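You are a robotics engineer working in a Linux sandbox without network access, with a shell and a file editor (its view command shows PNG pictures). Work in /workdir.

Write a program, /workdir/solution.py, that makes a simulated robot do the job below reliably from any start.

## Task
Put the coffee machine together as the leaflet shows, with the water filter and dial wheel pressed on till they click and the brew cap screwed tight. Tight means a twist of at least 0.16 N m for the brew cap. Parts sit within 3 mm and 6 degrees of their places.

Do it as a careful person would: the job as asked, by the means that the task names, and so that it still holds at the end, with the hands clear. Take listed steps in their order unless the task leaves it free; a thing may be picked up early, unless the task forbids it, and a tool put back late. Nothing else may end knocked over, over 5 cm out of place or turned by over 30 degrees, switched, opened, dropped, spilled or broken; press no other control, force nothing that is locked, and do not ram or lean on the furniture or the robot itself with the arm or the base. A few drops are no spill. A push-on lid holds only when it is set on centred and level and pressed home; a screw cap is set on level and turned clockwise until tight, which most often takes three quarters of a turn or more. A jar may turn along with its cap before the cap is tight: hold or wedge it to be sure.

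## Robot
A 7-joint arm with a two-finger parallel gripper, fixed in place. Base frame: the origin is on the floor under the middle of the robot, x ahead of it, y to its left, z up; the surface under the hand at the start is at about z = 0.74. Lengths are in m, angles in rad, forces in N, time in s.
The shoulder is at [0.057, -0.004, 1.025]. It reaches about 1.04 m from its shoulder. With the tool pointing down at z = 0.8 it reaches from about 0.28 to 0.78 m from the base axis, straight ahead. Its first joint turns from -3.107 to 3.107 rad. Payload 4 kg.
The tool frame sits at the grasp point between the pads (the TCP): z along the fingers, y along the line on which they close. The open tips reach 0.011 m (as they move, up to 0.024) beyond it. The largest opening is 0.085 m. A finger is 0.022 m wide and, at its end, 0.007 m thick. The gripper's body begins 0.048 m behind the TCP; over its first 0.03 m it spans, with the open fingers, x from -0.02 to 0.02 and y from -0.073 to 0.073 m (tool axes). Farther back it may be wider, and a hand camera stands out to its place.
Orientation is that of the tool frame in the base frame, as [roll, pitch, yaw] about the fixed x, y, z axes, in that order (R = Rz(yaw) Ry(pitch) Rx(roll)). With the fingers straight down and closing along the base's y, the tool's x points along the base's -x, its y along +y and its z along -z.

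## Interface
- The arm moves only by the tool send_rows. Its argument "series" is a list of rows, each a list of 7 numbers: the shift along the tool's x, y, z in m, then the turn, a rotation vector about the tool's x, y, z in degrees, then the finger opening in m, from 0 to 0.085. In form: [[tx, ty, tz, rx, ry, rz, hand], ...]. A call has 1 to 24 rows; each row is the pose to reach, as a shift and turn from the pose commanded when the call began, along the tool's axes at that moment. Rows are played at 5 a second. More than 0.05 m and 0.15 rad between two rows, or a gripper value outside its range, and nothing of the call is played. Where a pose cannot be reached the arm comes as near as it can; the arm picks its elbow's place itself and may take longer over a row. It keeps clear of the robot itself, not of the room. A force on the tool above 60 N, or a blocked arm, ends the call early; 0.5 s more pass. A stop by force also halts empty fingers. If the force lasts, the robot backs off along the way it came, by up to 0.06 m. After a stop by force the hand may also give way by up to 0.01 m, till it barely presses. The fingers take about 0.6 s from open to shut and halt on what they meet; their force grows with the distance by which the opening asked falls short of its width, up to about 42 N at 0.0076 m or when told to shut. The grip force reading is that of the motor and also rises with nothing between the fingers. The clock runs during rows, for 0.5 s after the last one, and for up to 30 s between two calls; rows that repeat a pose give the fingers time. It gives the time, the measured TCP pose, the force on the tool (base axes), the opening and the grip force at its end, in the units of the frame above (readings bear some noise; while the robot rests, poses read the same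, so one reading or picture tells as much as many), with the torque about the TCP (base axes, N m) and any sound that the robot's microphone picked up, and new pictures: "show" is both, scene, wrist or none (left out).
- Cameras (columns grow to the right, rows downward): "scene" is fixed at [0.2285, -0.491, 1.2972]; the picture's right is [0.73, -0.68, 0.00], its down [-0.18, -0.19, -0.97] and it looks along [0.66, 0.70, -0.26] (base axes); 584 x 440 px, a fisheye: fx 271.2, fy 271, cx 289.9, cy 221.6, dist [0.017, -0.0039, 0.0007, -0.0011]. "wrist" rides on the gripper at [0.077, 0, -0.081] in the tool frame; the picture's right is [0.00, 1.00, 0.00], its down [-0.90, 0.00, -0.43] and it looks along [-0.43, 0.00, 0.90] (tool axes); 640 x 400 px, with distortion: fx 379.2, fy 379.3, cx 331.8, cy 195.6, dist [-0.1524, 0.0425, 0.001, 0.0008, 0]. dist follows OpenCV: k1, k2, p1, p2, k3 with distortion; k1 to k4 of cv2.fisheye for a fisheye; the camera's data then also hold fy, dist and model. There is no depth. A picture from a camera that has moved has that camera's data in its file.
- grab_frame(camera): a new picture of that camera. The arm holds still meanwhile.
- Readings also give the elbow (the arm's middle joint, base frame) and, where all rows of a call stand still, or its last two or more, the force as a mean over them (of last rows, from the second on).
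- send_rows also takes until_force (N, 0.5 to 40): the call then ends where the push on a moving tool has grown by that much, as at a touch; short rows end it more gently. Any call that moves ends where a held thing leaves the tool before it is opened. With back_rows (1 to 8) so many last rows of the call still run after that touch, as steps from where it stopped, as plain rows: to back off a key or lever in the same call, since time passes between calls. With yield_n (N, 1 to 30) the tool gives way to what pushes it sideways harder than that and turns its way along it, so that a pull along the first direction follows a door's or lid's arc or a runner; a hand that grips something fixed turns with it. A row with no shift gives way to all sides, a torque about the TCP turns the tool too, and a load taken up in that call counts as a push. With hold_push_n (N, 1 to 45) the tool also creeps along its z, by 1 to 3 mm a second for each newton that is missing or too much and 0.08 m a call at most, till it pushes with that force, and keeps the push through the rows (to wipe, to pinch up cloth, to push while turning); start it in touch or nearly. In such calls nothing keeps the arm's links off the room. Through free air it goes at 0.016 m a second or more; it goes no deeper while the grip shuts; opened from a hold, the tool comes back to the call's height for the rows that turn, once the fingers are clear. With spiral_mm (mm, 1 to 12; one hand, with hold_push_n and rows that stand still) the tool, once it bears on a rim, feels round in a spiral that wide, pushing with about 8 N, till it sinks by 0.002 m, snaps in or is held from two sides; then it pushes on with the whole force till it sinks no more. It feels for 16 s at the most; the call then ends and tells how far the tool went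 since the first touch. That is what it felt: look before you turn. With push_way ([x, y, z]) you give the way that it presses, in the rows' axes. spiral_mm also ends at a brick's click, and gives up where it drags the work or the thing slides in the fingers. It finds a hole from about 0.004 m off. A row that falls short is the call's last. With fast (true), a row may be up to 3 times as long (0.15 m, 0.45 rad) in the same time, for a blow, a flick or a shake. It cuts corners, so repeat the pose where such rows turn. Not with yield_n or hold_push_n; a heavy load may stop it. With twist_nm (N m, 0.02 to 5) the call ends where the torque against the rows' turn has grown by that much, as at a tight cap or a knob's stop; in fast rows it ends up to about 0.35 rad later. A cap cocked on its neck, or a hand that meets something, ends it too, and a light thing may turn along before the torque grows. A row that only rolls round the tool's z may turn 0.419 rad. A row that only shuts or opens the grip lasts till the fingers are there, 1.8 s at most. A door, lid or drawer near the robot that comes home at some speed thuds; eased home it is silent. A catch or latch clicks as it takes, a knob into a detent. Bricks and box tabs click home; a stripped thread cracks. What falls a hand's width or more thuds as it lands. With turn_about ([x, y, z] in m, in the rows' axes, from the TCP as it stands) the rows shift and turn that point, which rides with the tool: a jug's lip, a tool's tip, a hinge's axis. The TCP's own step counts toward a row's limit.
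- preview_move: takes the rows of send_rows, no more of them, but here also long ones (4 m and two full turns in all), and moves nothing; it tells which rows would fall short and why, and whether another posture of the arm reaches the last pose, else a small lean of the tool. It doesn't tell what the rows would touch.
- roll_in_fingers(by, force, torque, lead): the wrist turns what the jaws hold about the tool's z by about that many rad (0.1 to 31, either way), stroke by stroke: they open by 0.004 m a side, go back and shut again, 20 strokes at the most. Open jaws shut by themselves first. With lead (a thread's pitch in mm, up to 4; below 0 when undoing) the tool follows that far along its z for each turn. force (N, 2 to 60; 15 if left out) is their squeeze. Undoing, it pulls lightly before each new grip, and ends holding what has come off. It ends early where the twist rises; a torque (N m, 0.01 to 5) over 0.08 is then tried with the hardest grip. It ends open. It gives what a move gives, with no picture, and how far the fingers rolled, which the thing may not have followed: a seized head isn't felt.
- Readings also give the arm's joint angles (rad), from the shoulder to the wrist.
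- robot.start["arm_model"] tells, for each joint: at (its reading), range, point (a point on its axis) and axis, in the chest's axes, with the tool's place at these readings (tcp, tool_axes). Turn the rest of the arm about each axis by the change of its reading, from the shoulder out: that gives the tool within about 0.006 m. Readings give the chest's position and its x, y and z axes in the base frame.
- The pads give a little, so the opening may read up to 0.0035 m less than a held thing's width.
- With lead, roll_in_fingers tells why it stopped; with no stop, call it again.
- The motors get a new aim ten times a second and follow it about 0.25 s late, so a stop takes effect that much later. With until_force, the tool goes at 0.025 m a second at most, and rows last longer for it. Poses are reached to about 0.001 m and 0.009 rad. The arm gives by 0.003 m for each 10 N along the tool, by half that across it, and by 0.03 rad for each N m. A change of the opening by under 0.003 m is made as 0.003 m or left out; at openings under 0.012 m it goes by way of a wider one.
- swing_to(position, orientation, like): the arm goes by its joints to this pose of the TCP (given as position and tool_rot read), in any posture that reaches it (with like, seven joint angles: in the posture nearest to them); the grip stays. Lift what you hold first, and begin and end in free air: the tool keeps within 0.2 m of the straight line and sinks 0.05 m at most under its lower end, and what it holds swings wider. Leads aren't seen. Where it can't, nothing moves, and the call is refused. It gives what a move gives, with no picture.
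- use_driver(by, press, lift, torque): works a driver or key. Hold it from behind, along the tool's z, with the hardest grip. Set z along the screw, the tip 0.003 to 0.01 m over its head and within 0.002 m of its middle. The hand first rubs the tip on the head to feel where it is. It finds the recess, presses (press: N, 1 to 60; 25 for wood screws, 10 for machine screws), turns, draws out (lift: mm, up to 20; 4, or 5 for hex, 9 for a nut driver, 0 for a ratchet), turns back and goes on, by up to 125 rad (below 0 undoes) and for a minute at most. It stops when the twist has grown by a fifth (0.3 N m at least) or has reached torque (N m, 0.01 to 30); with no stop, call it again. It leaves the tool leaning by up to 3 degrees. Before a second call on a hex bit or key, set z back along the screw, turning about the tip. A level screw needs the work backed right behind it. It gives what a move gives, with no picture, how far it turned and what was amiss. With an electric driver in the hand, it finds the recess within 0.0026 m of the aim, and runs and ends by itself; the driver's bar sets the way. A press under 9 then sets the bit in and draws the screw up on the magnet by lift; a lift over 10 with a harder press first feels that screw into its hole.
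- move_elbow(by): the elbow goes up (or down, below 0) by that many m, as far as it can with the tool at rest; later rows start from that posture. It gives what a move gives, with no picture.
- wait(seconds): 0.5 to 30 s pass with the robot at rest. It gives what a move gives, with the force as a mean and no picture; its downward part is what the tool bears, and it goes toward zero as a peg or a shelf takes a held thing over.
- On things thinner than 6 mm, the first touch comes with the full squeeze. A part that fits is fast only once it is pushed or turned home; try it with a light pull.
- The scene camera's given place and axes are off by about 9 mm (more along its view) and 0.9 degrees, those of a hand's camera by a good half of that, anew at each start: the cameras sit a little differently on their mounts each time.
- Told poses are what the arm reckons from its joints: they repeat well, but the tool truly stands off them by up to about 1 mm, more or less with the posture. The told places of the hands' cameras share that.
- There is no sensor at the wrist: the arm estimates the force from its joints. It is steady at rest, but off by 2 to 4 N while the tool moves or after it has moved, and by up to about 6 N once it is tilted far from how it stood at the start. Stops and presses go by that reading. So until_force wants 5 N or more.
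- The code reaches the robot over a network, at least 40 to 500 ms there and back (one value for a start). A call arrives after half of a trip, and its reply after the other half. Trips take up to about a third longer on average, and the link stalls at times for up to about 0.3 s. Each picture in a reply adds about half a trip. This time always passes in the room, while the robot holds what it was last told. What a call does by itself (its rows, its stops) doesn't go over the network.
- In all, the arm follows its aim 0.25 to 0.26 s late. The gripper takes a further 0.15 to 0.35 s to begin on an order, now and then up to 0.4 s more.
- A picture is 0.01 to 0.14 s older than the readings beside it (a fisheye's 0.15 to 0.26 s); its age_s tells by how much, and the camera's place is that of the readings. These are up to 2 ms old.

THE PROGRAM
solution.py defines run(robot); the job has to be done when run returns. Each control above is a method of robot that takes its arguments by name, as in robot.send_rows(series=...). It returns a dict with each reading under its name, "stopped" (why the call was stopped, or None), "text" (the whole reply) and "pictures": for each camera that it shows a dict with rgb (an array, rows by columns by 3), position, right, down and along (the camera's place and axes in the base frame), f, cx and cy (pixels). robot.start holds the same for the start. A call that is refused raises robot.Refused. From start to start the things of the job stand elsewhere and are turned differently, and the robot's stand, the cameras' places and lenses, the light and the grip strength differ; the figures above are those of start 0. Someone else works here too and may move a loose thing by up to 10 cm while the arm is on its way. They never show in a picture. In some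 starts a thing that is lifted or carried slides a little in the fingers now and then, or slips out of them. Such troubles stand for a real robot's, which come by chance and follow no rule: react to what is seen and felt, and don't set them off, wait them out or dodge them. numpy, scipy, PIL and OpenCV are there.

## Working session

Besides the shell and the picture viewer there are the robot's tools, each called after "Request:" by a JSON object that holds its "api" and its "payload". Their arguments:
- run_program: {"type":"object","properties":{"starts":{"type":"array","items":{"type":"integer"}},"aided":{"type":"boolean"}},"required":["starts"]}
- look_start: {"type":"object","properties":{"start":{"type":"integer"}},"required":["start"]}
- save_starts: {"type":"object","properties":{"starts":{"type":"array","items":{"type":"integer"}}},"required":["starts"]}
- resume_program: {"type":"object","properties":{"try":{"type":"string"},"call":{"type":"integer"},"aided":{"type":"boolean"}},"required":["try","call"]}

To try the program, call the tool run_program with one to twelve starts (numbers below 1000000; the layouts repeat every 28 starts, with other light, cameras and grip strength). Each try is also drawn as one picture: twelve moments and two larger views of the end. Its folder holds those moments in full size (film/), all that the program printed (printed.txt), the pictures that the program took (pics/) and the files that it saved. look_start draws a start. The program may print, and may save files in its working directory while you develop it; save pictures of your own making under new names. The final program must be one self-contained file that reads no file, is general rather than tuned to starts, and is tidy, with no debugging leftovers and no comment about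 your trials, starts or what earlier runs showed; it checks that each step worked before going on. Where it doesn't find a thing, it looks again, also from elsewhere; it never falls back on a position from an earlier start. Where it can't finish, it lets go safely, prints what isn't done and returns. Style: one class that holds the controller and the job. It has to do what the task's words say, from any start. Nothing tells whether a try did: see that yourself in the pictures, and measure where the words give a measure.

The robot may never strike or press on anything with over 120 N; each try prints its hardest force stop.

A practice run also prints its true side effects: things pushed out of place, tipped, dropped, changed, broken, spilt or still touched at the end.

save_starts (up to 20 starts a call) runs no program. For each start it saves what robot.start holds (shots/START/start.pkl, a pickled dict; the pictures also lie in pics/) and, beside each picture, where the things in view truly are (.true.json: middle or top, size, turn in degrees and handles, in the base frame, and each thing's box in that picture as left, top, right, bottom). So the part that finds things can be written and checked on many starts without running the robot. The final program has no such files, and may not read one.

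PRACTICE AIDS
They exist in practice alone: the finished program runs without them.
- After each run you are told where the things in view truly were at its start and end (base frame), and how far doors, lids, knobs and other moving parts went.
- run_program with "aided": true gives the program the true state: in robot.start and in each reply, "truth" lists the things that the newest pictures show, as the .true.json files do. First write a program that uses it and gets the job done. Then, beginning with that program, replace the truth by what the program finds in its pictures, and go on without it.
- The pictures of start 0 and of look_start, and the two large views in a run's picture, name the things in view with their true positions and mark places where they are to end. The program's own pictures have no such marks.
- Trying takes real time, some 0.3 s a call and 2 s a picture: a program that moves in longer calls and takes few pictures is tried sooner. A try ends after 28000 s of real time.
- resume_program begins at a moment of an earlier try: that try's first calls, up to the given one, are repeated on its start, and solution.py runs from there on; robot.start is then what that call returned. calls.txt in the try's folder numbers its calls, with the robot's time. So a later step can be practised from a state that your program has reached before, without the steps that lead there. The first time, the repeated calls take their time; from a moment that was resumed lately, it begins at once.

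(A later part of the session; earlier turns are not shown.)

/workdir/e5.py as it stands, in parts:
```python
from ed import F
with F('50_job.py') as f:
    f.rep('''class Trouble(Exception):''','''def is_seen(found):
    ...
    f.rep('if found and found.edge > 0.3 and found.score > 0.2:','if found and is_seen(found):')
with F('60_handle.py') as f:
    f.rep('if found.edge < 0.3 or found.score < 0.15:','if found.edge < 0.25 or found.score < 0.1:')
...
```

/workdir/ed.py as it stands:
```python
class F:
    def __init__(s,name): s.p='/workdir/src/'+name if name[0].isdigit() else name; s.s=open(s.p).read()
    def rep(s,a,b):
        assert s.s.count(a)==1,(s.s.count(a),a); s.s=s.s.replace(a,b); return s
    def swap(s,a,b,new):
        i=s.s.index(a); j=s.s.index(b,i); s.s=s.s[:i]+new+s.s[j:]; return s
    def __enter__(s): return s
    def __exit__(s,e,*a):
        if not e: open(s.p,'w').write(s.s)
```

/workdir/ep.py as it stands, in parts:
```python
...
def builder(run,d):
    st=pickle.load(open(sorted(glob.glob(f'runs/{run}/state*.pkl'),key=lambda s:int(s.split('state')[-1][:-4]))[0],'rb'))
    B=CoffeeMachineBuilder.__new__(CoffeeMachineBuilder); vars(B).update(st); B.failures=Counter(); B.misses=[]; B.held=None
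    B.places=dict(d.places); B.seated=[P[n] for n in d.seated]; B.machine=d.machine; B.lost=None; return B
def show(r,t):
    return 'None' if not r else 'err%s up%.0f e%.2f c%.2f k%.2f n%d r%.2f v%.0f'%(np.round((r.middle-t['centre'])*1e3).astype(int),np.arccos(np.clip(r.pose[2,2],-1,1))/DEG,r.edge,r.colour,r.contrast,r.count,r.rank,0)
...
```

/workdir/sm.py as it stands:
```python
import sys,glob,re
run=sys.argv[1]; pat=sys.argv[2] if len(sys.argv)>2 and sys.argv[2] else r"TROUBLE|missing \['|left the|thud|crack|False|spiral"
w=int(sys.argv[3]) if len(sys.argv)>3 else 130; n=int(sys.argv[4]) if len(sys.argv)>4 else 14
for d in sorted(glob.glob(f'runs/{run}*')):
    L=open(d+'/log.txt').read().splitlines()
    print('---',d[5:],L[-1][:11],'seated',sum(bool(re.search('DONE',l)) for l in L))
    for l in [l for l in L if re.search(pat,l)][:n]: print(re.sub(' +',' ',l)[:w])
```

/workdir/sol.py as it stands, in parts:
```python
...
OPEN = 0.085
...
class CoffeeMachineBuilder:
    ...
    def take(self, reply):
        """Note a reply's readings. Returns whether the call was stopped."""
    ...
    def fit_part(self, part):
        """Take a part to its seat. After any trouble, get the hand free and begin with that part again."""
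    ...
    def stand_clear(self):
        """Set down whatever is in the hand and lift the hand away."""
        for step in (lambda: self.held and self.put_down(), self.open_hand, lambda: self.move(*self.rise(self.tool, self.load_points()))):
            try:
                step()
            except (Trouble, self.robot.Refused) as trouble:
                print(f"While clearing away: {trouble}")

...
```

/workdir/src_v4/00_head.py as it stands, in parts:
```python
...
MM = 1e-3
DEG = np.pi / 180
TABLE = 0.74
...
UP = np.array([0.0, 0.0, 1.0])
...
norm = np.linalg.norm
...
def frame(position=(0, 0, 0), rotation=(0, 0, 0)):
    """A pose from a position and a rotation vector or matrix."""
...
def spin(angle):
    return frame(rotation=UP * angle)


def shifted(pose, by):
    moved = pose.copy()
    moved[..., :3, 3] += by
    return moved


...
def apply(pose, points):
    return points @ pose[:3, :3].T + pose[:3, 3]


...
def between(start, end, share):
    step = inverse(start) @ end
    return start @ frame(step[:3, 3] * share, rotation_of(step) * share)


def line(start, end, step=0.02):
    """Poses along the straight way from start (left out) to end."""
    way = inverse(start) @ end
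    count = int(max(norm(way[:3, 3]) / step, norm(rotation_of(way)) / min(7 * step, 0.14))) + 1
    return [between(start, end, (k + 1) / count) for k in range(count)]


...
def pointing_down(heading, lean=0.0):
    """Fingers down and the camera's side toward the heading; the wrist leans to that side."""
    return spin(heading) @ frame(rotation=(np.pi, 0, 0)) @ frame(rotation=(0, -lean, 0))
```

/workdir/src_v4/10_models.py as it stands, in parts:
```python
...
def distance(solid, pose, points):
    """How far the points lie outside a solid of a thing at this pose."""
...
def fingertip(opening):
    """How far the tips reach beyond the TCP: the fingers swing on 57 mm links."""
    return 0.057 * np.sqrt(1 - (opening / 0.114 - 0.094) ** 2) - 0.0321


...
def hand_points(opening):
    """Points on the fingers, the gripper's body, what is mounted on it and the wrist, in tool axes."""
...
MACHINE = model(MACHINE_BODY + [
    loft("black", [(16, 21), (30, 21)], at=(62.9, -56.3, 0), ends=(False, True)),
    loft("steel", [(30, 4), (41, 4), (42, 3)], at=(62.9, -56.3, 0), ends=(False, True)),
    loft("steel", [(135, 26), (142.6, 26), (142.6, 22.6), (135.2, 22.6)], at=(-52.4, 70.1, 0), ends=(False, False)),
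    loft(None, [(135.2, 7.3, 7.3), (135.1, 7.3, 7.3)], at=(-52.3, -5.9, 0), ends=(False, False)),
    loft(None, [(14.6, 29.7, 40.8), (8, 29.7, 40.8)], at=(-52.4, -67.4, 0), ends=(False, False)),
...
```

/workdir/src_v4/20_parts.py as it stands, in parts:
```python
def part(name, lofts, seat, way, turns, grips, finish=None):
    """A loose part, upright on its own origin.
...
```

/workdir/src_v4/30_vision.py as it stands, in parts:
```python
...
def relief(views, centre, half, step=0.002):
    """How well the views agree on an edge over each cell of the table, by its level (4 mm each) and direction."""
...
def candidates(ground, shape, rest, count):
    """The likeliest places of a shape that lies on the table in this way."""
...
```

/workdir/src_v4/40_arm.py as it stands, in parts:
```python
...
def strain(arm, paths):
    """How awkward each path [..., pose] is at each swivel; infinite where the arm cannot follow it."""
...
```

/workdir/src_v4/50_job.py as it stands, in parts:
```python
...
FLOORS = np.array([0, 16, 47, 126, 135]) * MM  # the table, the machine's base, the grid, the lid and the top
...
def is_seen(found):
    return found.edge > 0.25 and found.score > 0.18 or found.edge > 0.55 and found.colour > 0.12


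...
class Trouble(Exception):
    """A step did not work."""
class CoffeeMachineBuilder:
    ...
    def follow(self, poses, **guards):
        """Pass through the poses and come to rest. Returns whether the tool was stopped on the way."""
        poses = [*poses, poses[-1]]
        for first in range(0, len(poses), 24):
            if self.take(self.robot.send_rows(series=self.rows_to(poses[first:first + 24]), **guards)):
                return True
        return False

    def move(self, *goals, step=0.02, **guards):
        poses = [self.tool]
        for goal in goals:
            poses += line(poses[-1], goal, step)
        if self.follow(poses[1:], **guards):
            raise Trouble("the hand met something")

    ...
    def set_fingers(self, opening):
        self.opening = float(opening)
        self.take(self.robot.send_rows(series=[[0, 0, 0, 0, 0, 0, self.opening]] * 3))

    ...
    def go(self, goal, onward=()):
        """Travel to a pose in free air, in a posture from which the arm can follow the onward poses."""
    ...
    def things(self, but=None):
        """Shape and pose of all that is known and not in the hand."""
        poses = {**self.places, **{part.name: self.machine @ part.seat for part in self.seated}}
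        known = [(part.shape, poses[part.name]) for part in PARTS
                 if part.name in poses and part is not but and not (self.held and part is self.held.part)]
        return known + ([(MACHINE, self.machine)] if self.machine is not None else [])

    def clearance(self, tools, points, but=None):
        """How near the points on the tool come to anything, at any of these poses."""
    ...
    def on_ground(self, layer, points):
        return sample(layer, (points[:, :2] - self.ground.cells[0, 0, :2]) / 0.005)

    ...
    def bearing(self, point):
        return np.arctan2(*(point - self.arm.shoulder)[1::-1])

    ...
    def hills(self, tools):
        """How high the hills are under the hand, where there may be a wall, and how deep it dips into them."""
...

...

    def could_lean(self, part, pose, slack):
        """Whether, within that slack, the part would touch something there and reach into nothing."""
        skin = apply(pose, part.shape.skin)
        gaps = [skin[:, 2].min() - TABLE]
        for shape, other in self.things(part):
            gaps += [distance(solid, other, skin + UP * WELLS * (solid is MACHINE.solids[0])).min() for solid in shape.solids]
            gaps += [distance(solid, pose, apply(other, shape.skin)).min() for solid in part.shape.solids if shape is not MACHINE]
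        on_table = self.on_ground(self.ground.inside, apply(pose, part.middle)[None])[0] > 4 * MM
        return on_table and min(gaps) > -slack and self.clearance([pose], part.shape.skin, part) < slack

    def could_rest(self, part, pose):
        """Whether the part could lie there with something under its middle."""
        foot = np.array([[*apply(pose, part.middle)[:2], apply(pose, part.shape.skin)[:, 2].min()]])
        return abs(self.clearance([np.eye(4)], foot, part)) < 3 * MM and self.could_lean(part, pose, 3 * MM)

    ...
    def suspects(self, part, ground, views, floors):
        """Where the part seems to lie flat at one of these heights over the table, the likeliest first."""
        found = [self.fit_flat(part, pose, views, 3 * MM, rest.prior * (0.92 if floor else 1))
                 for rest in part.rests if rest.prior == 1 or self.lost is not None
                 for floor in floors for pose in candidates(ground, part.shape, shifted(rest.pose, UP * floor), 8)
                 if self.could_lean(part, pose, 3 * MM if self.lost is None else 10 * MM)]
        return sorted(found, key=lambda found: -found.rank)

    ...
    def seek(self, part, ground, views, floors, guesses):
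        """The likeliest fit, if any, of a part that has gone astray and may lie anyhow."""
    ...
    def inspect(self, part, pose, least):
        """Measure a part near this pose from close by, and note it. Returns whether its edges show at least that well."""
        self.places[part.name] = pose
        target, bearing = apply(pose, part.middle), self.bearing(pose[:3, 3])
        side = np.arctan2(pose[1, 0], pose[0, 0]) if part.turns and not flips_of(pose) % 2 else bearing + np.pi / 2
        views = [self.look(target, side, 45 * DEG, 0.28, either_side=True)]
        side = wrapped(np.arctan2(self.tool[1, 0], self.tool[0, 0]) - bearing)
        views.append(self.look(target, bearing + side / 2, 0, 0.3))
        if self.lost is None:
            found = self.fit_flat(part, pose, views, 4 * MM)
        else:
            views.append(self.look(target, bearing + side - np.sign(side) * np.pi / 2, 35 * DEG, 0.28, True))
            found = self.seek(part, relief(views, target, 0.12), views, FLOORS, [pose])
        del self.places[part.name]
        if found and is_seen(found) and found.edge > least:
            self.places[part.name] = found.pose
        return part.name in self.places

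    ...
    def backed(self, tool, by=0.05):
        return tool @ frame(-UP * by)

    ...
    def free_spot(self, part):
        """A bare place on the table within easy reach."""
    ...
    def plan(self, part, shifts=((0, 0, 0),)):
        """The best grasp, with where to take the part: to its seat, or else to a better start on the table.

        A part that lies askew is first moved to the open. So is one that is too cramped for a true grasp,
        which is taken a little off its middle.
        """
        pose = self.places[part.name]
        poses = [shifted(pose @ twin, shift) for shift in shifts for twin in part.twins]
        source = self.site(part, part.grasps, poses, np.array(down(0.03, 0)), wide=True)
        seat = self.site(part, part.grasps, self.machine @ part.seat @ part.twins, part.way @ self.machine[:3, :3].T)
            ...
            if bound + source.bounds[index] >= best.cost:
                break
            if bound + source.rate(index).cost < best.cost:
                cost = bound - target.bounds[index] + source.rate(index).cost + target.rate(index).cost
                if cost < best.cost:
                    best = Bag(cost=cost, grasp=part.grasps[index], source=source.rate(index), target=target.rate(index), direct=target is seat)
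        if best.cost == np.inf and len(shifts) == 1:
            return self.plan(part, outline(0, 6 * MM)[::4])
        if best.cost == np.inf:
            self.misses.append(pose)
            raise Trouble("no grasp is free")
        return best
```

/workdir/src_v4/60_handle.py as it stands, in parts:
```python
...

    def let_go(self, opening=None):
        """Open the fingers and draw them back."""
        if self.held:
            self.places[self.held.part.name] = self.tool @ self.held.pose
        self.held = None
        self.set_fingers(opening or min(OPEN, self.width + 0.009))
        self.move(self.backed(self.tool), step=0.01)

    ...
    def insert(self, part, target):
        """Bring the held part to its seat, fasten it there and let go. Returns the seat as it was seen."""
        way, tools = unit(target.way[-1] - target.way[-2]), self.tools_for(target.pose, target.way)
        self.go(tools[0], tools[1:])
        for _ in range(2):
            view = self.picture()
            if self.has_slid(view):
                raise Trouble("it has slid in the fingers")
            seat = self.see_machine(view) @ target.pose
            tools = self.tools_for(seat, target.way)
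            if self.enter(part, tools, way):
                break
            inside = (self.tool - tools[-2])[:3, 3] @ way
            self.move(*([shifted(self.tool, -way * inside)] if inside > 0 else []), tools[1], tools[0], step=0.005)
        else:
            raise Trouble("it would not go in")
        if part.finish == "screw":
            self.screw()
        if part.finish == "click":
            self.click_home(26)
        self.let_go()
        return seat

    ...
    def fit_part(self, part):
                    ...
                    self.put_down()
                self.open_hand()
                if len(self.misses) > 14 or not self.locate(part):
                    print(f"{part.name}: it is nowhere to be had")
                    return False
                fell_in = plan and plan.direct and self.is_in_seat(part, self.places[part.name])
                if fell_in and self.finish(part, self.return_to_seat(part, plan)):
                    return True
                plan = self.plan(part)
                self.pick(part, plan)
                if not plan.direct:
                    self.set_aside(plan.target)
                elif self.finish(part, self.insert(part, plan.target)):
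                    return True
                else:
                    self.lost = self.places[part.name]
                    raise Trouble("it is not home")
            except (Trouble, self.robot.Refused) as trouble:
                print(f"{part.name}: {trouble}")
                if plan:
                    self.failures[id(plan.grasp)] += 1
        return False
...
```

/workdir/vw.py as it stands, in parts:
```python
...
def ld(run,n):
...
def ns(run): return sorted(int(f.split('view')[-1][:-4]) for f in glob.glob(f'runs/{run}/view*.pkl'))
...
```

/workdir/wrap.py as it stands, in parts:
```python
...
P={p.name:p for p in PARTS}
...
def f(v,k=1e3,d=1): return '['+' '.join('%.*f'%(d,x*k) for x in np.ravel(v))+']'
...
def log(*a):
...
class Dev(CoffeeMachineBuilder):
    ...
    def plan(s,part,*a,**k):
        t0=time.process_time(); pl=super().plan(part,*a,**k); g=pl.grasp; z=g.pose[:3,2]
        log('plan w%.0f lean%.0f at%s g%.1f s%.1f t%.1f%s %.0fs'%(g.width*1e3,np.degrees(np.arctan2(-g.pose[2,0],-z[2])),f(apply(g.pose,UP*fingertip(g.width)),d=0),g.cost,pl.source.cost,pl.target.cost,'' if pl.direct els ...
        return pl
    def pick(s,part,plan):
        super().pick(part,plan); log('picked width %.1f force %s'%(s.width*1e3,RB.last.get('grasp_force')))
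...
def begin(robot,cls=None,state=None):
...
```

View /workdir/a.png

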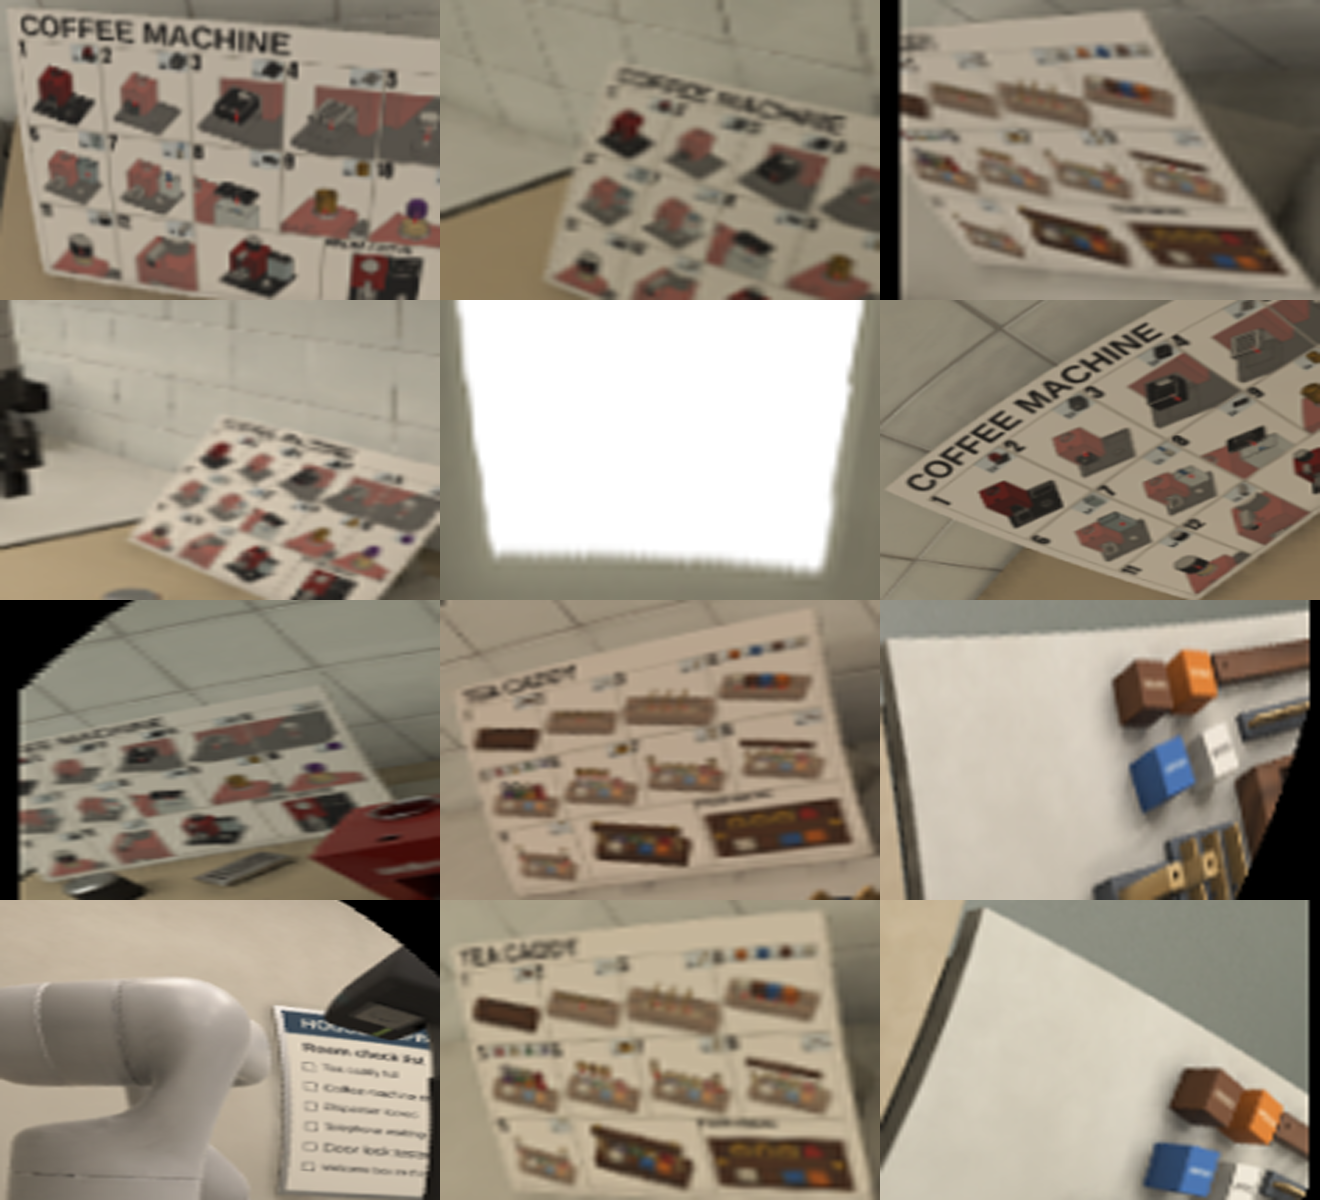

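```bash
cd /workdir; export OMP_NUM_THREADS=1; python3 - <<'E'
from ed import F
with F('50_job.py') as f:
    f.swap('    def could_lean(','    def could_rest(','''    def has_room(self, part, pose, slack):
        """Whether the part would be over the table there and reach into nothing by more than that slack."""
        skin = apply(pose, part.shape.skin)
        gaps = [skin[:, 2].min() - TABLE]
        for shape, other in self.things(part):
            for solid in shape.solids:
                gaps.append(distance(solid, other, skin + UP * WELLS * (solid is MACHINE.solids[0])).min())
            if shape is not MACHINE:
                gaps += [distance(solid, pose, apply(other, shape.skin)).min() for solid in part.shape.solids]
        return min(gaps) > -slack and self.on_ground(self.ground.inside, apply(pose, part.middle)[None])[0] > 4 * MM

    def could_lean(self, part, pose, slack):
        """Whether the part would have room there and touch something."""
        return self.has_room(part, pose, slack) and self.clearance([pose], part.shape.skin, part) < slack

''')
    f.rep('''        if best.cost == np.inf:
            self.misses.append(pose)
            raise Trouble("no grasp is free")
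        return best
''','''        return best if best.cost < np.inf else None

    def plan_shove(self, part):
        """The way of the shut fingers that pushes a part toward the open, off its middle so that it also turns."""
        pose, spot, points = self.places[part.name], self.free_spot(part), hand_points(0)
        skin, middle = apply(pose, part.shape.skin), apply(pose, part.middle)
        options = []
        for angle, heading, lean in product(range(0, 360, 20), range(0, 360, 90), (0, 20, -20, 40, -40)):
            way, aside = spin(angle * DEG)[:3, :2].T
            tip = middle + way * ((skin - middle) @ way).min() + 0.65 * aside * ((skin - middle) @ aside).min()
            tip[2] = skin[:, 2].min() + 5 * MM + 0.011 * abs(np.sin(lean * DEG))
            touch = shifted(pointing_down(self.bearing(middle) + heading * DEG, lean * DEG), tip)
            tools = [shifted(self.backed(touch, fingertip(0)), way * along) for along in (-0.03, SHOVE)]
            tools.insert(0, self.backed(tools[0]))
            cost = strain(self.arm, np.array(tools)).min() + abs(lean) / 40 + 30 * norm(middle + way * SHOVE - spot)
            options.append(Bag(cost=cost, tools=tools, pose=shifted(pose, way * SHOVE * 0.7)))
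        for option in sorted(options, key=lambda option: option.cost):
            above, start, end = option.tools
            if (option.cost < np.inf and self.has_room(part, option.pose, 3 * MM) and self.hills(option.tools).dip == 0
                    and self.on_ground(self.ground.inside, apply(option.pose, part.shape.skin)).min() > 0
                    and self.clearance(line(above, start), points) > 3 * MM
                    and self.clearance(line(start, end), points, part) > 3 * MM):
                return option
        raise Trouble("no grasp is free")
''')
    f.rep('''        """The best grasp, with where''','''        """The best grasp, if any, with where''')
    f.rep('''WELLS =''','''SHOVE = 0.07  # how far the fingers push a part that they cannot grasp
WELLS =''')
with F('60_handle.py') as f:
    f.rep('''    def let_go(''','''    def shove(self, part):
        """Push a part that no grasp reaches to where one may."""
        self.lost = self.places[part.name]
        self.misses.append(self.lost)
        plan = self.plan_shove(part)
        above, start, end = plan.tools
        self.set_fingers(0)
        self.go(above, [start, end])
        self.move(start, step=0.005, until_force=12)
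        self.follow(line(self.tool, end, 0.005), until_force=10)
        self.lost = self.places[part.name] = plan.pose
        back = between(self.tool, start, 0.2)
        self.move(back, self.backed(back, 0.07), step=0.01)

    def let_go(''')
    f.rep('''                plan = self.plan(part)
                self.pick(part, plan)
''','''                plan = self.plan(part)
                if not plan:
                    self.shove(part)
                    continue
                self.pick(part, plan)
''')
    f.rep('''        else:
            raise Trouble("it would not go in")''','''        else:
            self.lost = seat  # it may be the wrong way up
            raise Trouble("it would not go in")''')
with F('wrap.py') as f:
    f.rep('''pl=super().plan(part,*a,**k); g=pl.grasp''','''pl=super().plan(part,*a,**k)
        if not pl: log('plan NONE'); return pl
        g=pl.grasp''')
    f.rep('''    def pick(s,part,plan):''','''    def plan_shove(s,part):
        r=super().plan_shove(part); log('SHOVE from',f(r.tools[1][:3,3],d=0),'to',f(r.tools[2][:3,3],d=0),'tilt%.0f cost%.1f'%(np.arccos(-r.tools[1][2,2])/DEG,r.cost)); return r
    def pick(s,part,plan):''')
E
python3 build.py; cat > t12.py <<'E'
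from ep import *
for run,n,name in (('018_start25',393,'water tank'),('018_start24',344,'water tank'),('018_start32',879,'tank lid'),('018_start39',75,'capsule bin'),('018_start24',1337,'tank lid')):
    p=P[name]; D=[ld(run,m) for m in [m for m in ns(run) if m<=n][-3:]]; V=[d.view for d in D]; t=[d.T[name] for d in D if name in d.T][-1]; B=builder(run,D[-1]); B.places.pop(name,None)
    c=np.array(t['centre']); B.lost=frame(c); r=B.seek(p,relief(V,c,.12),V,FLOORS,[frame(c-p.middle)]); B.places[name]=r.pose
    t0=time.process_time(); pl=B.plan(p); t1=time.process_time()
    try: o=B.plan_shove(p); s=np.round(np.array([o.tools[1][:3,3],o.tools[2][:3,3]])*1e3).tolist(),round(np.arccos(-o.tools[1][2,2])/DEG),round(o.cost,1)
    except Trouble as e: s=e
    print(run,name,show(r,t),'at',c,'plan',pl and (round(pl.cost,1),pl.direct),'%.0fs'%(t1-t0),'shove',s,'%.0fs'%(time.process_time()-t1))
E
timeout 500 python3 t12.py
```

```text
018_start25 water tank err[ 0 -1  0] up90 e0.38 c0.95 k0.00 n1694 r0.33 v0 at [0.762 0.293 0.769] plan None 0s shove ([[746.0, 181.0, 772.0], [796.0, 268.0, 772.0]], 20, np.float64(15.4)) 0s
018_start24 water tank err[ 0  1 -1] up87 e0.36 c0.98 k0.00 n2054 r0.27 v0 at [ 0.554 -0.195  0.797] plan (np.float64(5.7), False) 0s shove ([[453.0, -201.0, 780.0], [547.0, -235.0, 780.0]], 0, np.float64(6.3)) 1s
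018_start32 tank lid err[ 0 -2 -1] up14 e0.68 c0.99 k0.00 n1059 r0.59 v0 at [0.538 0.499 0.763] plan (np.float64(6.4), False) 1s shove ([[611.0, 465.0, 772.0], [535.0, 529.0, 772.0]], 20, np.float64(12.6)) 1s
018_start39 capsule bin err[ 1 -1  0] up90 e0.69 c0.99 k0.00 n840 r0.62 v0 at [0.668 0.114 0.768] plan (np.float64(8.2), False) 0s shove ([[689.0, 46.0, 770.0], [707.0, 144.0, 770.0]], 0, np.float64(5.6)) 0s
018_start24 tank lid err[-6 21 -8] up27 e0.26 c0.86 k0.00 n880 r0.20 v0 at [ 0.586 -0.032  0.782] plan None 4s shove no grasp is free 1s
```

```bash
cd /workdir; export OMP_NUM_THREADS=1; python3 - <<'E'
from ed import F
with F('50_job.py') as f:
    f.swap('''        options = []
        for angle, heading, lean in''','''        for option in sorted(options, key=lambda option: option.cost):
            above''','''        heights = skin[:, 2].min() + 5 * MM, skin[:, 2].max() - 20 * MM
        options = []
        for angle, heading, lean, side, high in product(range(0, 360, 20), range(0, 360, 90), (0, 20, -20, 40, -40), (0, 1), (0, 1)):
            way, aside = spin(angle * DEG)[:3, :2].T * [[1], [2 * side - 1]]
            tip = middle + way * ((skin - middle) @ way).min() + 0.65 * aside * ((skin - middle) @ aside).max()
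            tip[2] = max(heights[:1 + high]) + 0.011 * abs(np.sin(lean * DEG))
            touch = shifted(pointing_down(self.bearing(middle) + heading * DEG, lean * DEG), tip)
            start, end = (shifted(self.backed(touch, fingertip(0)), way * along) for along in (-0.035, SHOVE))
            tools, goal = [self.backed(start), start, end], middle + way * SHOVE
            if norm((goal - self.arm.shoulder)[:2]) < max(0.6, norm((middle - self.arm.shoulder)[:2]) + 0.01):
                cost = strain(self.arm, np.array(tools)).min() + abs(lean) / 40 + 2 * side + high + 30 * norm(goal - spot)
                options.append(Bag(cost=cost, tools=tools, pose=shifted(pose, way * SHOVE * 0.7)))
''')
E
python3 build.py; timeout 500 python3 t12.py
```

```text
018_start25 water tank err[ 0 -1  0] up90 e0.38 c0.95 k0.00 n1694 r0.33 v0 at [0.762 0.293 0.769] plan None 0s shove ([[829.0, 221.0, 805.0], [776.0, 312.0, 805.0]], 20, np.float64(14.5)) 0s
018_start24 water tank err[ 0  1 -1] up87 e0.36 c0.98 k0.00 n2054 r0.27 v0 at [ 0.554 -0.195  0.797] plan (np.float64(5.7), False) 0s shove ([[607.0, -132.0, 847.0], [508.0, -168.0, 847.0]], 0, np.float64(4.1)) 1s
018_start32 tank lid err[ 0 -2 -1] up14 e0.68 c0.99 k0.00 n1059 r0.59 v0 at [0.538 0.499 0.763] plan (np.float64(6.4), False) 1s shove ([[615.0, 462.0, 772.0], [535.0, 529.0, 772.0]], 20, np.float64(12.6)) 1s
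018_start39 capsule bin err[ 1 -1  0] up90 e0.69 c0.99 k0.00 n840 r0.62 v0 at [0.668 0.114 0.768] plan (np.float64(8.2), False) 0s shove ([[732.0, 66.0, 801.0], [680.0, 157.0, 801.0]], 0, np.float64(5.8)) 0s
018_start24 tank lid err[-6 21 -8] up27 e0.26 c0.86 k0.00 n880 r0.20 v0 at [ 0.586 -0.032  0.782] plan None 4s shove no grasp is free 4s
```

```bash
cd /workdir; grep STATE runs/018_start25/log.txt | sed -n 5,6p; cat > solution.py <<'E'
import sys; sys.path.insert(0,'/workdir')
import wrap, glob, re
from sol import *
def run(robot):
    n=[l.split()[0] for l in open('/workdir/runs/018_start25/log.txt') if 'STATE water tank' in l][0]
    B=wrap.begin(robot,state=f'/workdir/runs/018_start25/state{n}.pkl'); B.take(robot.start); B.opening=OPEN; B.misses=[]
    p=wrap.P['water tank']; B.places.pop(p.name)
    B.fit_part(p); B.stand_clear()
E
```

```text
 327   737 == STATE water tank
 567  1541 == STATE water filter
```

Request:
{"api": "resume_program", "payload": {"try": "018_start25", "call": 393, "aided": true}}

```text
start 25: the program ran to its end; ended at 2379 s after 388 calls; force stops 0; side effects: none; picture: runs/020_start25/film.png
truly, at the start (base frame, m): coffee machine middle [0.53, 0.423, 0.811], turned -123.0 degrees; capsule bin middle [0.293, 0.378, 0.762], turned 130.0 degrees; drip cup middle [0.402, 0.266, 0.756], turned -110.0 degrees; drip grid middle [0.271, 0.593, 0.747], turned 122.0 degrees; water tank middle [0.779, 0.306, 0.797], turned -75.0 degrees; tank lid middle [0.817, 0.185, 0.752], turned 61.0 degrees; brew chamber middle [0.243, 0.698, 0.764], turned 175.0 degrees; coffee capsule middle [0.12, 0.533, 0.755], turned -146.0 degrees; coffee spout middle [0.651, 0.206, 0.756], turned -116.0 degrees; water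 filter middle [0.721, 0.107, 0.758], turned 168.0 degrees; brew cap middle [0.212, 0.471, 0.766], turned 137.0 degrees; dial wheel middle [0.476, 0.203, 0.749], turned -83.0 degrees
truly, at the end (base frame, m): coffee machine middle [0.53, 0.423, 0.811], turned -123.0 degrees; capsule bin middle [0.566, 0.462, 0.79], turned -123.0 degrees; drip cup middle [0.502, 0.504, 0.763], turned -123.0 degrees; drip grid middle [0.503, 0.504, 0.78], turned -123.0 degrees; water tank middle [0.558, 0.335, 0.804], turned 57.0 degrees; tank lid middle [0.817, 0.185, 0.752], turned 61.0 degrees; brew chamber middle [0.243, 0.698, 0.764], turned 175.0 degrees; coffee capsule middle [0.12, 0.533, 0.755], turned -146.0 degrees; coffee spout middle [0.61, 0.147, 0.756], turned 55.0 degrees; water filter middle [0.721, 0.107, 0.758], turned 168.0 degrees; brew cap middle [0.212, 0.471, 0.766], turned 137.0 degrees; dial wheel middle [0.448, 0.401, 0.78], turned -112.0 degrees
water tank: it has slid in the fingers
```

```bash
cd /workdir; python3 sm.py 020_start25 "SEEK|located|TROUBLE|DONE|FAILED|INSEAT|plan|SHOVE|inspect|load|stopped=st" 150 70
```

```text
--- 020_start25  714  2376  seated 1
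 334 944 SEEK [460 432 785] up90 e0.39 c0.84 r0.28 true [762 293 769] 90 31s
 343 993 SEEK None true [762 293 769] 90 38s
 343 993 inspect failed water tank None
 361 1053 SEEK [764 291 769] up90 e0.38 c1.00 r0.35 true [762 293 769] 90 17s
 370 1096 SEEK [762 292 769] up90 e0.37 c0.95 r0.33 true [762 293 769] 90 17s
 370 1096 inspect failed water tank e0.37 c0.95
 377 1138 SEEK None true [762 293 769] 90 31s
 394 1203 SEEK None true [762 293 769] 90 14s
 411 1242 SEEK None true [762 293 769] 90 16s
 417 1276 SEEK None true [762 293 769] 90 29s
 434 1339 SEEK [764 292 769] up90 e0.37 c0.99 r0.31 true [762 293 769] 90 14s
 444 1383 SEEK [762 293 768] up90 e0.36 c0.97 r0.30 true [762 293 769] 90 14s
 444 1383 located water tank [787 241 768] up90 err[0.4 -0.2 -1.0] yaw-0.4 tilt90 e0.36 c0.97
 444 1383 plan NONE
 444 1383 plan NONE
 444 1383 SHOVE from [829 222 804] to [776 313 804] tilt20 cost14.4
 462 1450 SEEK [714 353 769] up90 e0.34 c0.95 r0.30 true [713 353 769] 90 16s
 462 1450 inspect failed water tank e0.34 c0.95
 469 1480 SEEK [553 350 785] up90 e0.37 c0.90 r0.28 true [713 353 769] 90 23s
 478 1529 SEEK None true [713 353 769] 90 28s
 478 1529 inspect failed water tank None
 495 1592 SEEK None true [713 353 769] 90 14s
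 502 1626 SEEK [714 353 769] up90 e0.34 c1.00 r0.31 true [713 353 769] 90 22s
 510 1669 SEEK [714 353 769] up90 e0.35 c0.96 r0.31 true [713 353 769] 90 20s
 510 1669 inspect failed water tank e0.35 c0.96
 528 1719 SEEK None true [713 353 769] 90 11s
 545 1756 SEEK None true [713 353 769] 90 12s
 552 1781 SEEK [561 345 819] up172 e0.45 c0.79 r0.27 true [713 353 769] 90 22s
 558 1814 SEEK None true [713 353 769] 90 26s
 558 1814 inspect failed water tank None
 575 1868 SEEK [737 351 769] up90 e0.34 c0.88 r0.28 true [713 353 769] 90 15s
 585 1912 SEEK [714 353 769] up90 e0.35 c0.96 r0.25 true [713 353 769] 90 19s
 585 1912 located water tank [676 396 769] up90 err[0.8 0.1 0.0] yaw-0.1 tilt90 e0.35 c0.96
 585 1912 plan NONE
 585 1912 plan NONE
 585 1912 SHOVE from [785 405 804] to [733 314 804] tilt40 cost16.8
 603 1984 SEEK [683 317 769] up90 e0.38 c0.95 r0.33 true [682 317 769] 90 23s
 603 1984 inspect failed water tank e0.38 c0.95
 610 2022 SEEK [550 343 801] up16 e0.35 c0.83 r0.26 true [682 317 769] 90 27s
 616 2063 SEEK None true [682 317 769] 90 30s
 616 2063 inspect failed water tank None
 632 2123 SEEK None true [682 317 769] 90 16s
 639 2158 SEEK [682 317 769] up90 e0.37 c0.99 r0.34 true [682 317 769] 90 26s
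 647 2205 SEEK [682 317 769] up90 e0.38 c0.95 r0.33 true [682 317 769] 90 24s
 647 2205 located water tank [671 373 769] up90 err[0.5 -0.3 0.0] yaw0.3 tilt90 e0.38 c0.95
 647 2205 plan w3 lean-45 at[41 6 100] g1.6 s4.2 t1.3 0s
 662 2270 load same [-0.1 0.0] t0.0 e0.65>0.64 err[-0.2 0.4 0.8] yaw0.5 tilt0
 666 2277 > send_rows stopped=stopped in row 6: the force on the tool changed by as much a {} F [2.8, 0.7, 0.1] at [0.525, 0.3073, 0.87]
 670 2297 load SLID [1.7 1.0] t2.6 e0.62>0.73 err[0.4 0.7 1.8] yaw-0.7 tilt2
 672 2299 load SLID [-0.2 0.5] t-0.1 e0.62>0.68 err[-0.2 0.9 1.1] yaw0.0 tilt3
 672 2299 !! TROUBLE it has slid in the fingers in insert < fit_part < fit_part
 677 2313 load SLID [0.1 0.3] t0.2 e0.55>0.57 err[-0.4 -0.3 1.1] yaw-0.0 tilt0
 681 2320 > send_rows stopped=stopped in row 13: the force on the tool changed by as much {} F [2.7, -1.5, -1.1] at [0.377, 0.5195, 0.8593]
 689 2337 located water tank [336 531 740] up0 err[0.2 0.2 0.4] yaw-0.4 tilt0 e0.62 c0.98
 689 2337 plan w58 lean-0 at[0 -0 82] g0.0 s0.0 t0.1 0s
 704 2362 load same [-0.3 0.7] t-0.2 e0.45>0.43 err[-0.2 -0.1 -0.4] yaw-0.5 tilt0
 710 2370 load same [-0.3 0.5] t-0.1 e0.38>0.39 err[0.3 0.1 -0.1] yaw-0.6 tilt0
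 714 2376 DONE water tank TRUE c[59 71 64] exp[59 72 65] ft[7 122] yaw-180 tilt0
```

```bash
cd /workdir; python3 - <<'E'
from ed import F
with F('50_job.py') as f:
    f.rep('''        if found and is_seen(found) and found.edge > least:
            self.places[part.name] = found.pose
''','''        if norm((pose - self.machine)[:2, 3]) > 0.19:  # away from the machine, little can pass for a part
            least *= 0.75
        if found and is_seen(found) and found.edge > least:
            self.places[part.name] = found.pose
''')
    f.rep('''                 for floor in floors for pose in candidates(ground, part.shape, shifted(rest.pose, UP * floor), 8)
''','''                 for floor in floors
                 for pose in candidates(ground, part.shape, shifted(rest.pose, UP * floor), 6 if floor else 14)
''')
E
python3 build.py; grep -n '.\{121,\}' src/*.py | sed 's/^src.//' | cut -c1-175
```

```text
10_models.py:45:            chosen = piece.faces[dice.choice(len(area), int(area.sum() / (5 * spacing * MM) ** 2) + 25, p=area / area.sum())]
10_models.py:49:               faces=np.concatenate([piece.faces[:0 if piece.colour in (None, "clear") else None] for piece in lofts]), spots=spots,
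10_models.py:93:              for x, y, side in product(np.linspace(-half, half, int(2 * half / gap) + 2), (inner, (inner + outer) / 2, outer), (-1, 1))]
10_models.py:102:PADS = model([loft(None, [(0.05, 17.15, 2.6), (0, 17.15, 2.6)], at=(11, side * 46.9, -10.3), turn=(0, np.pi / 2, 0), ends=(False, False))
10_models.py:114:    loft(None, [(0.2, 29.8, 24.6), (0.1, 29.8, 24.6)], at=(-52.4, -24.1, 51.1), turn=(np.pi / 2, 0, 0), ends=(False, False)),
20_parts.py:10:    for flips, turn in ((0, (0, 0, 0)), (1, (0, 90, 0)), (1, (90, 0, 0)), (1, (0, -90, 0)), (1, (-90, 0, 0)), (2, (180, 0, 0))):
20_parts.py:14:        if not flips or size[2] < 2.1 * size[:2].min() and (flips == 2 or len(rests) <= (1, 4, 2)[turns] and (turns or not turn[0])):
20_parts.py:24:        if not (side and turns != 1) and min(distance(solid, np.eye(4), apply(pose, hand_points(wide))).min() for solid in shape.solids) > MM:
20_parts.py:26:    return Bag(name=name, shape=shape, seat=frame(np.array(seat) * MM), way=np.array(way) * MM, turns=turns, finish=finish,
20_parts.py:35:LEANS = np.array([0, 180, *(sign * lean for lean in (5, 10, 20, 30, 45, 60, 90, 120, 135, 150) for sign in (1, -1))]) * DEG
20_parts.py:38:         [loft("grey", [(0, 28.1, 37.9, 5), (44.4, 28.1, 37.9, 5), (44.4, 25.2, 35, 1), (3, 25.2, 35, 1)], at=(0, 5.6, 0), wall=3),
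20_parts.py:41:         grips=[((0, -25, 30), "x", 56.2, 0), ((0, 5, 26), "x", 56.2, 0.3), ((0, 42, 36), "y", 3, 1.5), ((0, -30.8, 41), "y", 3, 3)]),
20_parts.py:43:         [loft("black", [(0, 29.1, 40.1, 4), (31.4, 29.1, 40.1, 4), (31.4, 26.2, 37.2, 1), (3, 26.2, 37.2, 1)], wall=3)],
20_parts.py:49:         + [loft(None, [(14.9, 19, 1.4), (14.8, 19, 1.4)], at=(0, 8 * k - 28, 0), ends=(False, False)) for k in range(8)],
20_parts.py:51:         grips=[((0, y, 6.5), "x", 57.8, abs(y) / 25) for y in (-24, -16, -8, 0, 8, 16, 24)] + [((0, 0, 6.5), "y", 79.8, 1.5)]),
20_parts.py:57:         [loft("clear", [(0, 42.6, 29, 3.6), (114.8, 42.6, 29, 3.6), (114.8, 40, 26.4, 1), (114, 40, 26.4, 1)], ends=(False, False), wall=3)]
20_parts.py:63:         seat=(59, 72, 11), way=down(127, 14, 0), turns=0, finish="click", grips=[((0, 0, 90), "x", 13.8, 0), ((0, 0, 36), "x", 36, 0)]),
20_parts.py:65:         [loft("black", [(6.3, 42.6, 29.1, 4.3), (10, 42.6, 29.1, 4.3)]), loft("black", [(0, 39.6, 26.1, 1), (6.3, 39.6, 26.1, 1)]),
20_parts.py:71:         seat=(-52.4, 70.1, 110.5), way=down(50, 35, 0), turns=0, grips=[((0, 0, 38), "x", 44, 0), ((0, 0, 26), "x", 44, 0)]),
30_vision.py:41:    bent = np.stack([x * gain + 2 * p1 * x * y + p2 * (r + 2 * x * x), y * gain + p1 * (r + 2 * y * y) + 2 * p2 * x * y], -1)
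30_vision.py:68:    return frame(picture["position"], Rotation.from_matrix(np.column_stack([picture[name] for name in ("right", "down", "along")])).as_matrix())
30_vision.py:131:    profile = sum(sample(view.tone, across + normals[:, None, ::-1] * (aside, -aside)) for aside in np.linspace(-2.2, 2.2, 5)) / 5
30_vision.py:134:    clear = ((here > before) & (here >= after)) * here ** 2 / (here ** 2 + view.faint ** 2) * sample(view.free, across[:, 2:-2])
30_vision.py:155:            score, count = score + field.reshape(len(shifts), -1) @ np.float32(doubled(t.normals[some]).ravel()), count + field.shape[1]
30_vision.py:173:                slope = [project(view, apply(pose_in(view, now @ units + 0.01 * unit_step), points)) - pixels for unit_step in units]
30_vision.py:175:                traces.append(Bag(view=view, pixels=pixels, normals=normals, slope=slope, across=(normals[..., None] * slope).sum(1)))
50_job.py:13:SEARCHES = [Bag(slant=slant, radius=radius, least=least) for slant, radius, least in (  # a faint find counts only at last
50_job.py:63:        if self.held and ("left the tool" in str(reply["stopped"]) or self.width < max(self.held.width - 6 * MM, 0.4 * self.held.width)):
50_job.py:122:                corners = apply(pose @ solid.pose, solid.half * list(product((-1, 1), repeat=3))) - self.ground.cells[0, 0]
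50_job.py:128:        needs = [(self.on_ground(tops, apply(pose, points)) - points @ pose[2, :3]).max() + TABLE + 0.025 for pose in poses]
50_job.py:132:        return [within_reach(self.arm, shifted(pose, UP * (z - pose[2, 3]))) for pose, z in zip(poses, heights)] + [goal]
50_job.py:209:        bare = sum(sample((likeness(view.colour, "table") - 0.4) * view.free, warp(view, cells)) for view in views) > 0.1
50_job.py:236:            cost = abs(turn) / 60 + less / (12 if either_side else 25) + (25 if either_side else 8) * norm(tool - wanted) / span
50_job.py:247:                cost += 3 * (self.clearance([np.eye(4)], np.linspace(eye, target + 0.06 * unit(eye - target), 25)) < 0.01)
50_job.py:292:            x = fit(MACHINE_HULL, views, lambda view, x: inverse(view.tool @ nudged(mount, x[6:], pivot)) @ nudged(machine, x, machine[:3, 3]),
50_job.py:295:            camera.mount = shifted(mount, fit(PADS, whole, lambda _, x: inverse(shifted(mount, x)), np.full(3, 1.5 * MM), no_cover))
50_job.py:362:        return norm(np.cross(shift, back)) < 6 * MM * slack and abs(shift @ back) < most * slack and turn < 12 * DEG * slack ** 1.5
50_job.py:398:        fits += [found for found in leaning if self.could_lean(part, found.pose, 4.5 * MM) or self.is_in_seat(part, found.pose, 2.5)]
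50_job.py:418:        """Measure a part near this pose from close by, and note it. Returns whether its edges show at least that well."""
50_job.py:486:        if norm(apply(offset, apply(self.machine, MACHINE.skin)) - apply(self.machine, MACHINE.skin), axis=1).max() > 4 * MM:
50_job.py:508:        paths = np.stack([shifted(ends, offset - way[-1]) for offset in way] + [self.backed(ends, 0.025), self.backed(ends)], 1)
50_job.py:522:                gap = min(self.clearance(path, hand_points(grasp.width), part), self.clearance(parting, hand_points(opening), part))
50_job.py:524:                    above = self.clearance(self.rise(path[0], load), np.concatenate([hand_points(grasp.width)[::4], load]), part)
50_job.py:525:                    cost = bounds[index, k] + 2.5 * np.exp(-gap / 0.004) + 3 * np.exp(-above / 0.004) + 60 * self.hills(path).dip
50_job.py:543:        """A site on the table. A part that is laid down there has its top turned no farther from the arm than its foot."""
50_job.py:565:        targets = [(0, seat)] + [((2 if flips else 4) + 3 * rest.flips + 5 * (0 < flips == rest.flips), self.stage(part, part.grasps, rest, spot))
50_job.py:567:        options = [(extra + cost + target.bounds[index], index, target) for extra, target in targets for index, cost in enumerate(costs)]
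50_job.py:575:                    best = Bag(cost=cost, grasp=part.grasps[index], source=source.rate(index), target=target.rate(index), direct=target is seat)
50_job.py:586:        for angle, heading, lean, side, high in product(range(0, 360, 20), range(0, 360, 90), (0, 20, -20, 40, -40), (0, 1), (0, 1)):
50_job.py:594:                cost = strain(self.arm, np.array(tools)).min() + abs(lean) / 40 + 2 * side + high + 30 * norm(goal - spot)
60_handle.py:88:        grasp = Bag(pose=inverse(self.held.pose), width=round(self.width, 3), wide=min(OPEN, round(self.width + 0.01, 3)))
60_handle.py:99:        if self.follow(line(self.tool, tools[1], 0.005) + (line(tools[1], tools[2], 0.005) if len(tools) > 3 else []), until_force=9):
60_handle.py:187:            views.append(self.picture() if heading is None else self.look(middle, heading, 50 * DEG, 0.27, either_side=True))
60_handle.py:248:        for step in (lambda: self.held and self.put_down(), self.open_hand, lambda: self.move(*self.rise(self.tool, self.load_points()))):
```

```bash
cd /workdir; ls; wc -l src/*.py; grep -n '.\{121,\}' src/*.py | wc -l
```

```text
P.pkl
P2.pkl
__pycache__
a.png
ab.py
b.png
bm.py
br.py
build.py
c.png
cal.pkl
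cams.pkl
ck.py
core.py
cr.py
dev.py
e1.py
e2.py
e3.py
e4.py
e5.py
ed.py
ep.py
fin.py
fp.py
fq.py
fs.pkl
fs.py
fs2.py
gm.py
h1.py
hd.py
hn.py
lay.py
lay0.png
lay1.png
lf.py
m1.py
m2.py
m3.py
m4.py
m5.py
m_scene0.png
m_scene1.png
m_wrist0.png
m_wrist1.png
meas.py
mem.py
mm.py
mont.py
mp.py
ns.py
o0.txt
o1.txt
off.py
pics
reach.py
recal.py
rect.py
rp.py
runs
scn.py
shots
sm.py
sm.sh
sol.py
solution.py
sp.py
sp2.py
sp3.py
sp4.py
src
src_v1
src_v2
src_v3
src_v4
start0
t1.py
t10.py
t11.py
t12.py
t2.py
t3.py
t4.py
t5.py
t6.py
t7.py
t8.py
t9.py
tab.py
view.py
vw.py
wrap.py
   92 src/00_head.py
  117 src/10_models.py
   86 src/20_parts.py
  275 src/30_vision.py
   75 src/40_arm.py
  604 src/50_job.py
  270 src/60_handle.py
 1519 total
54
```

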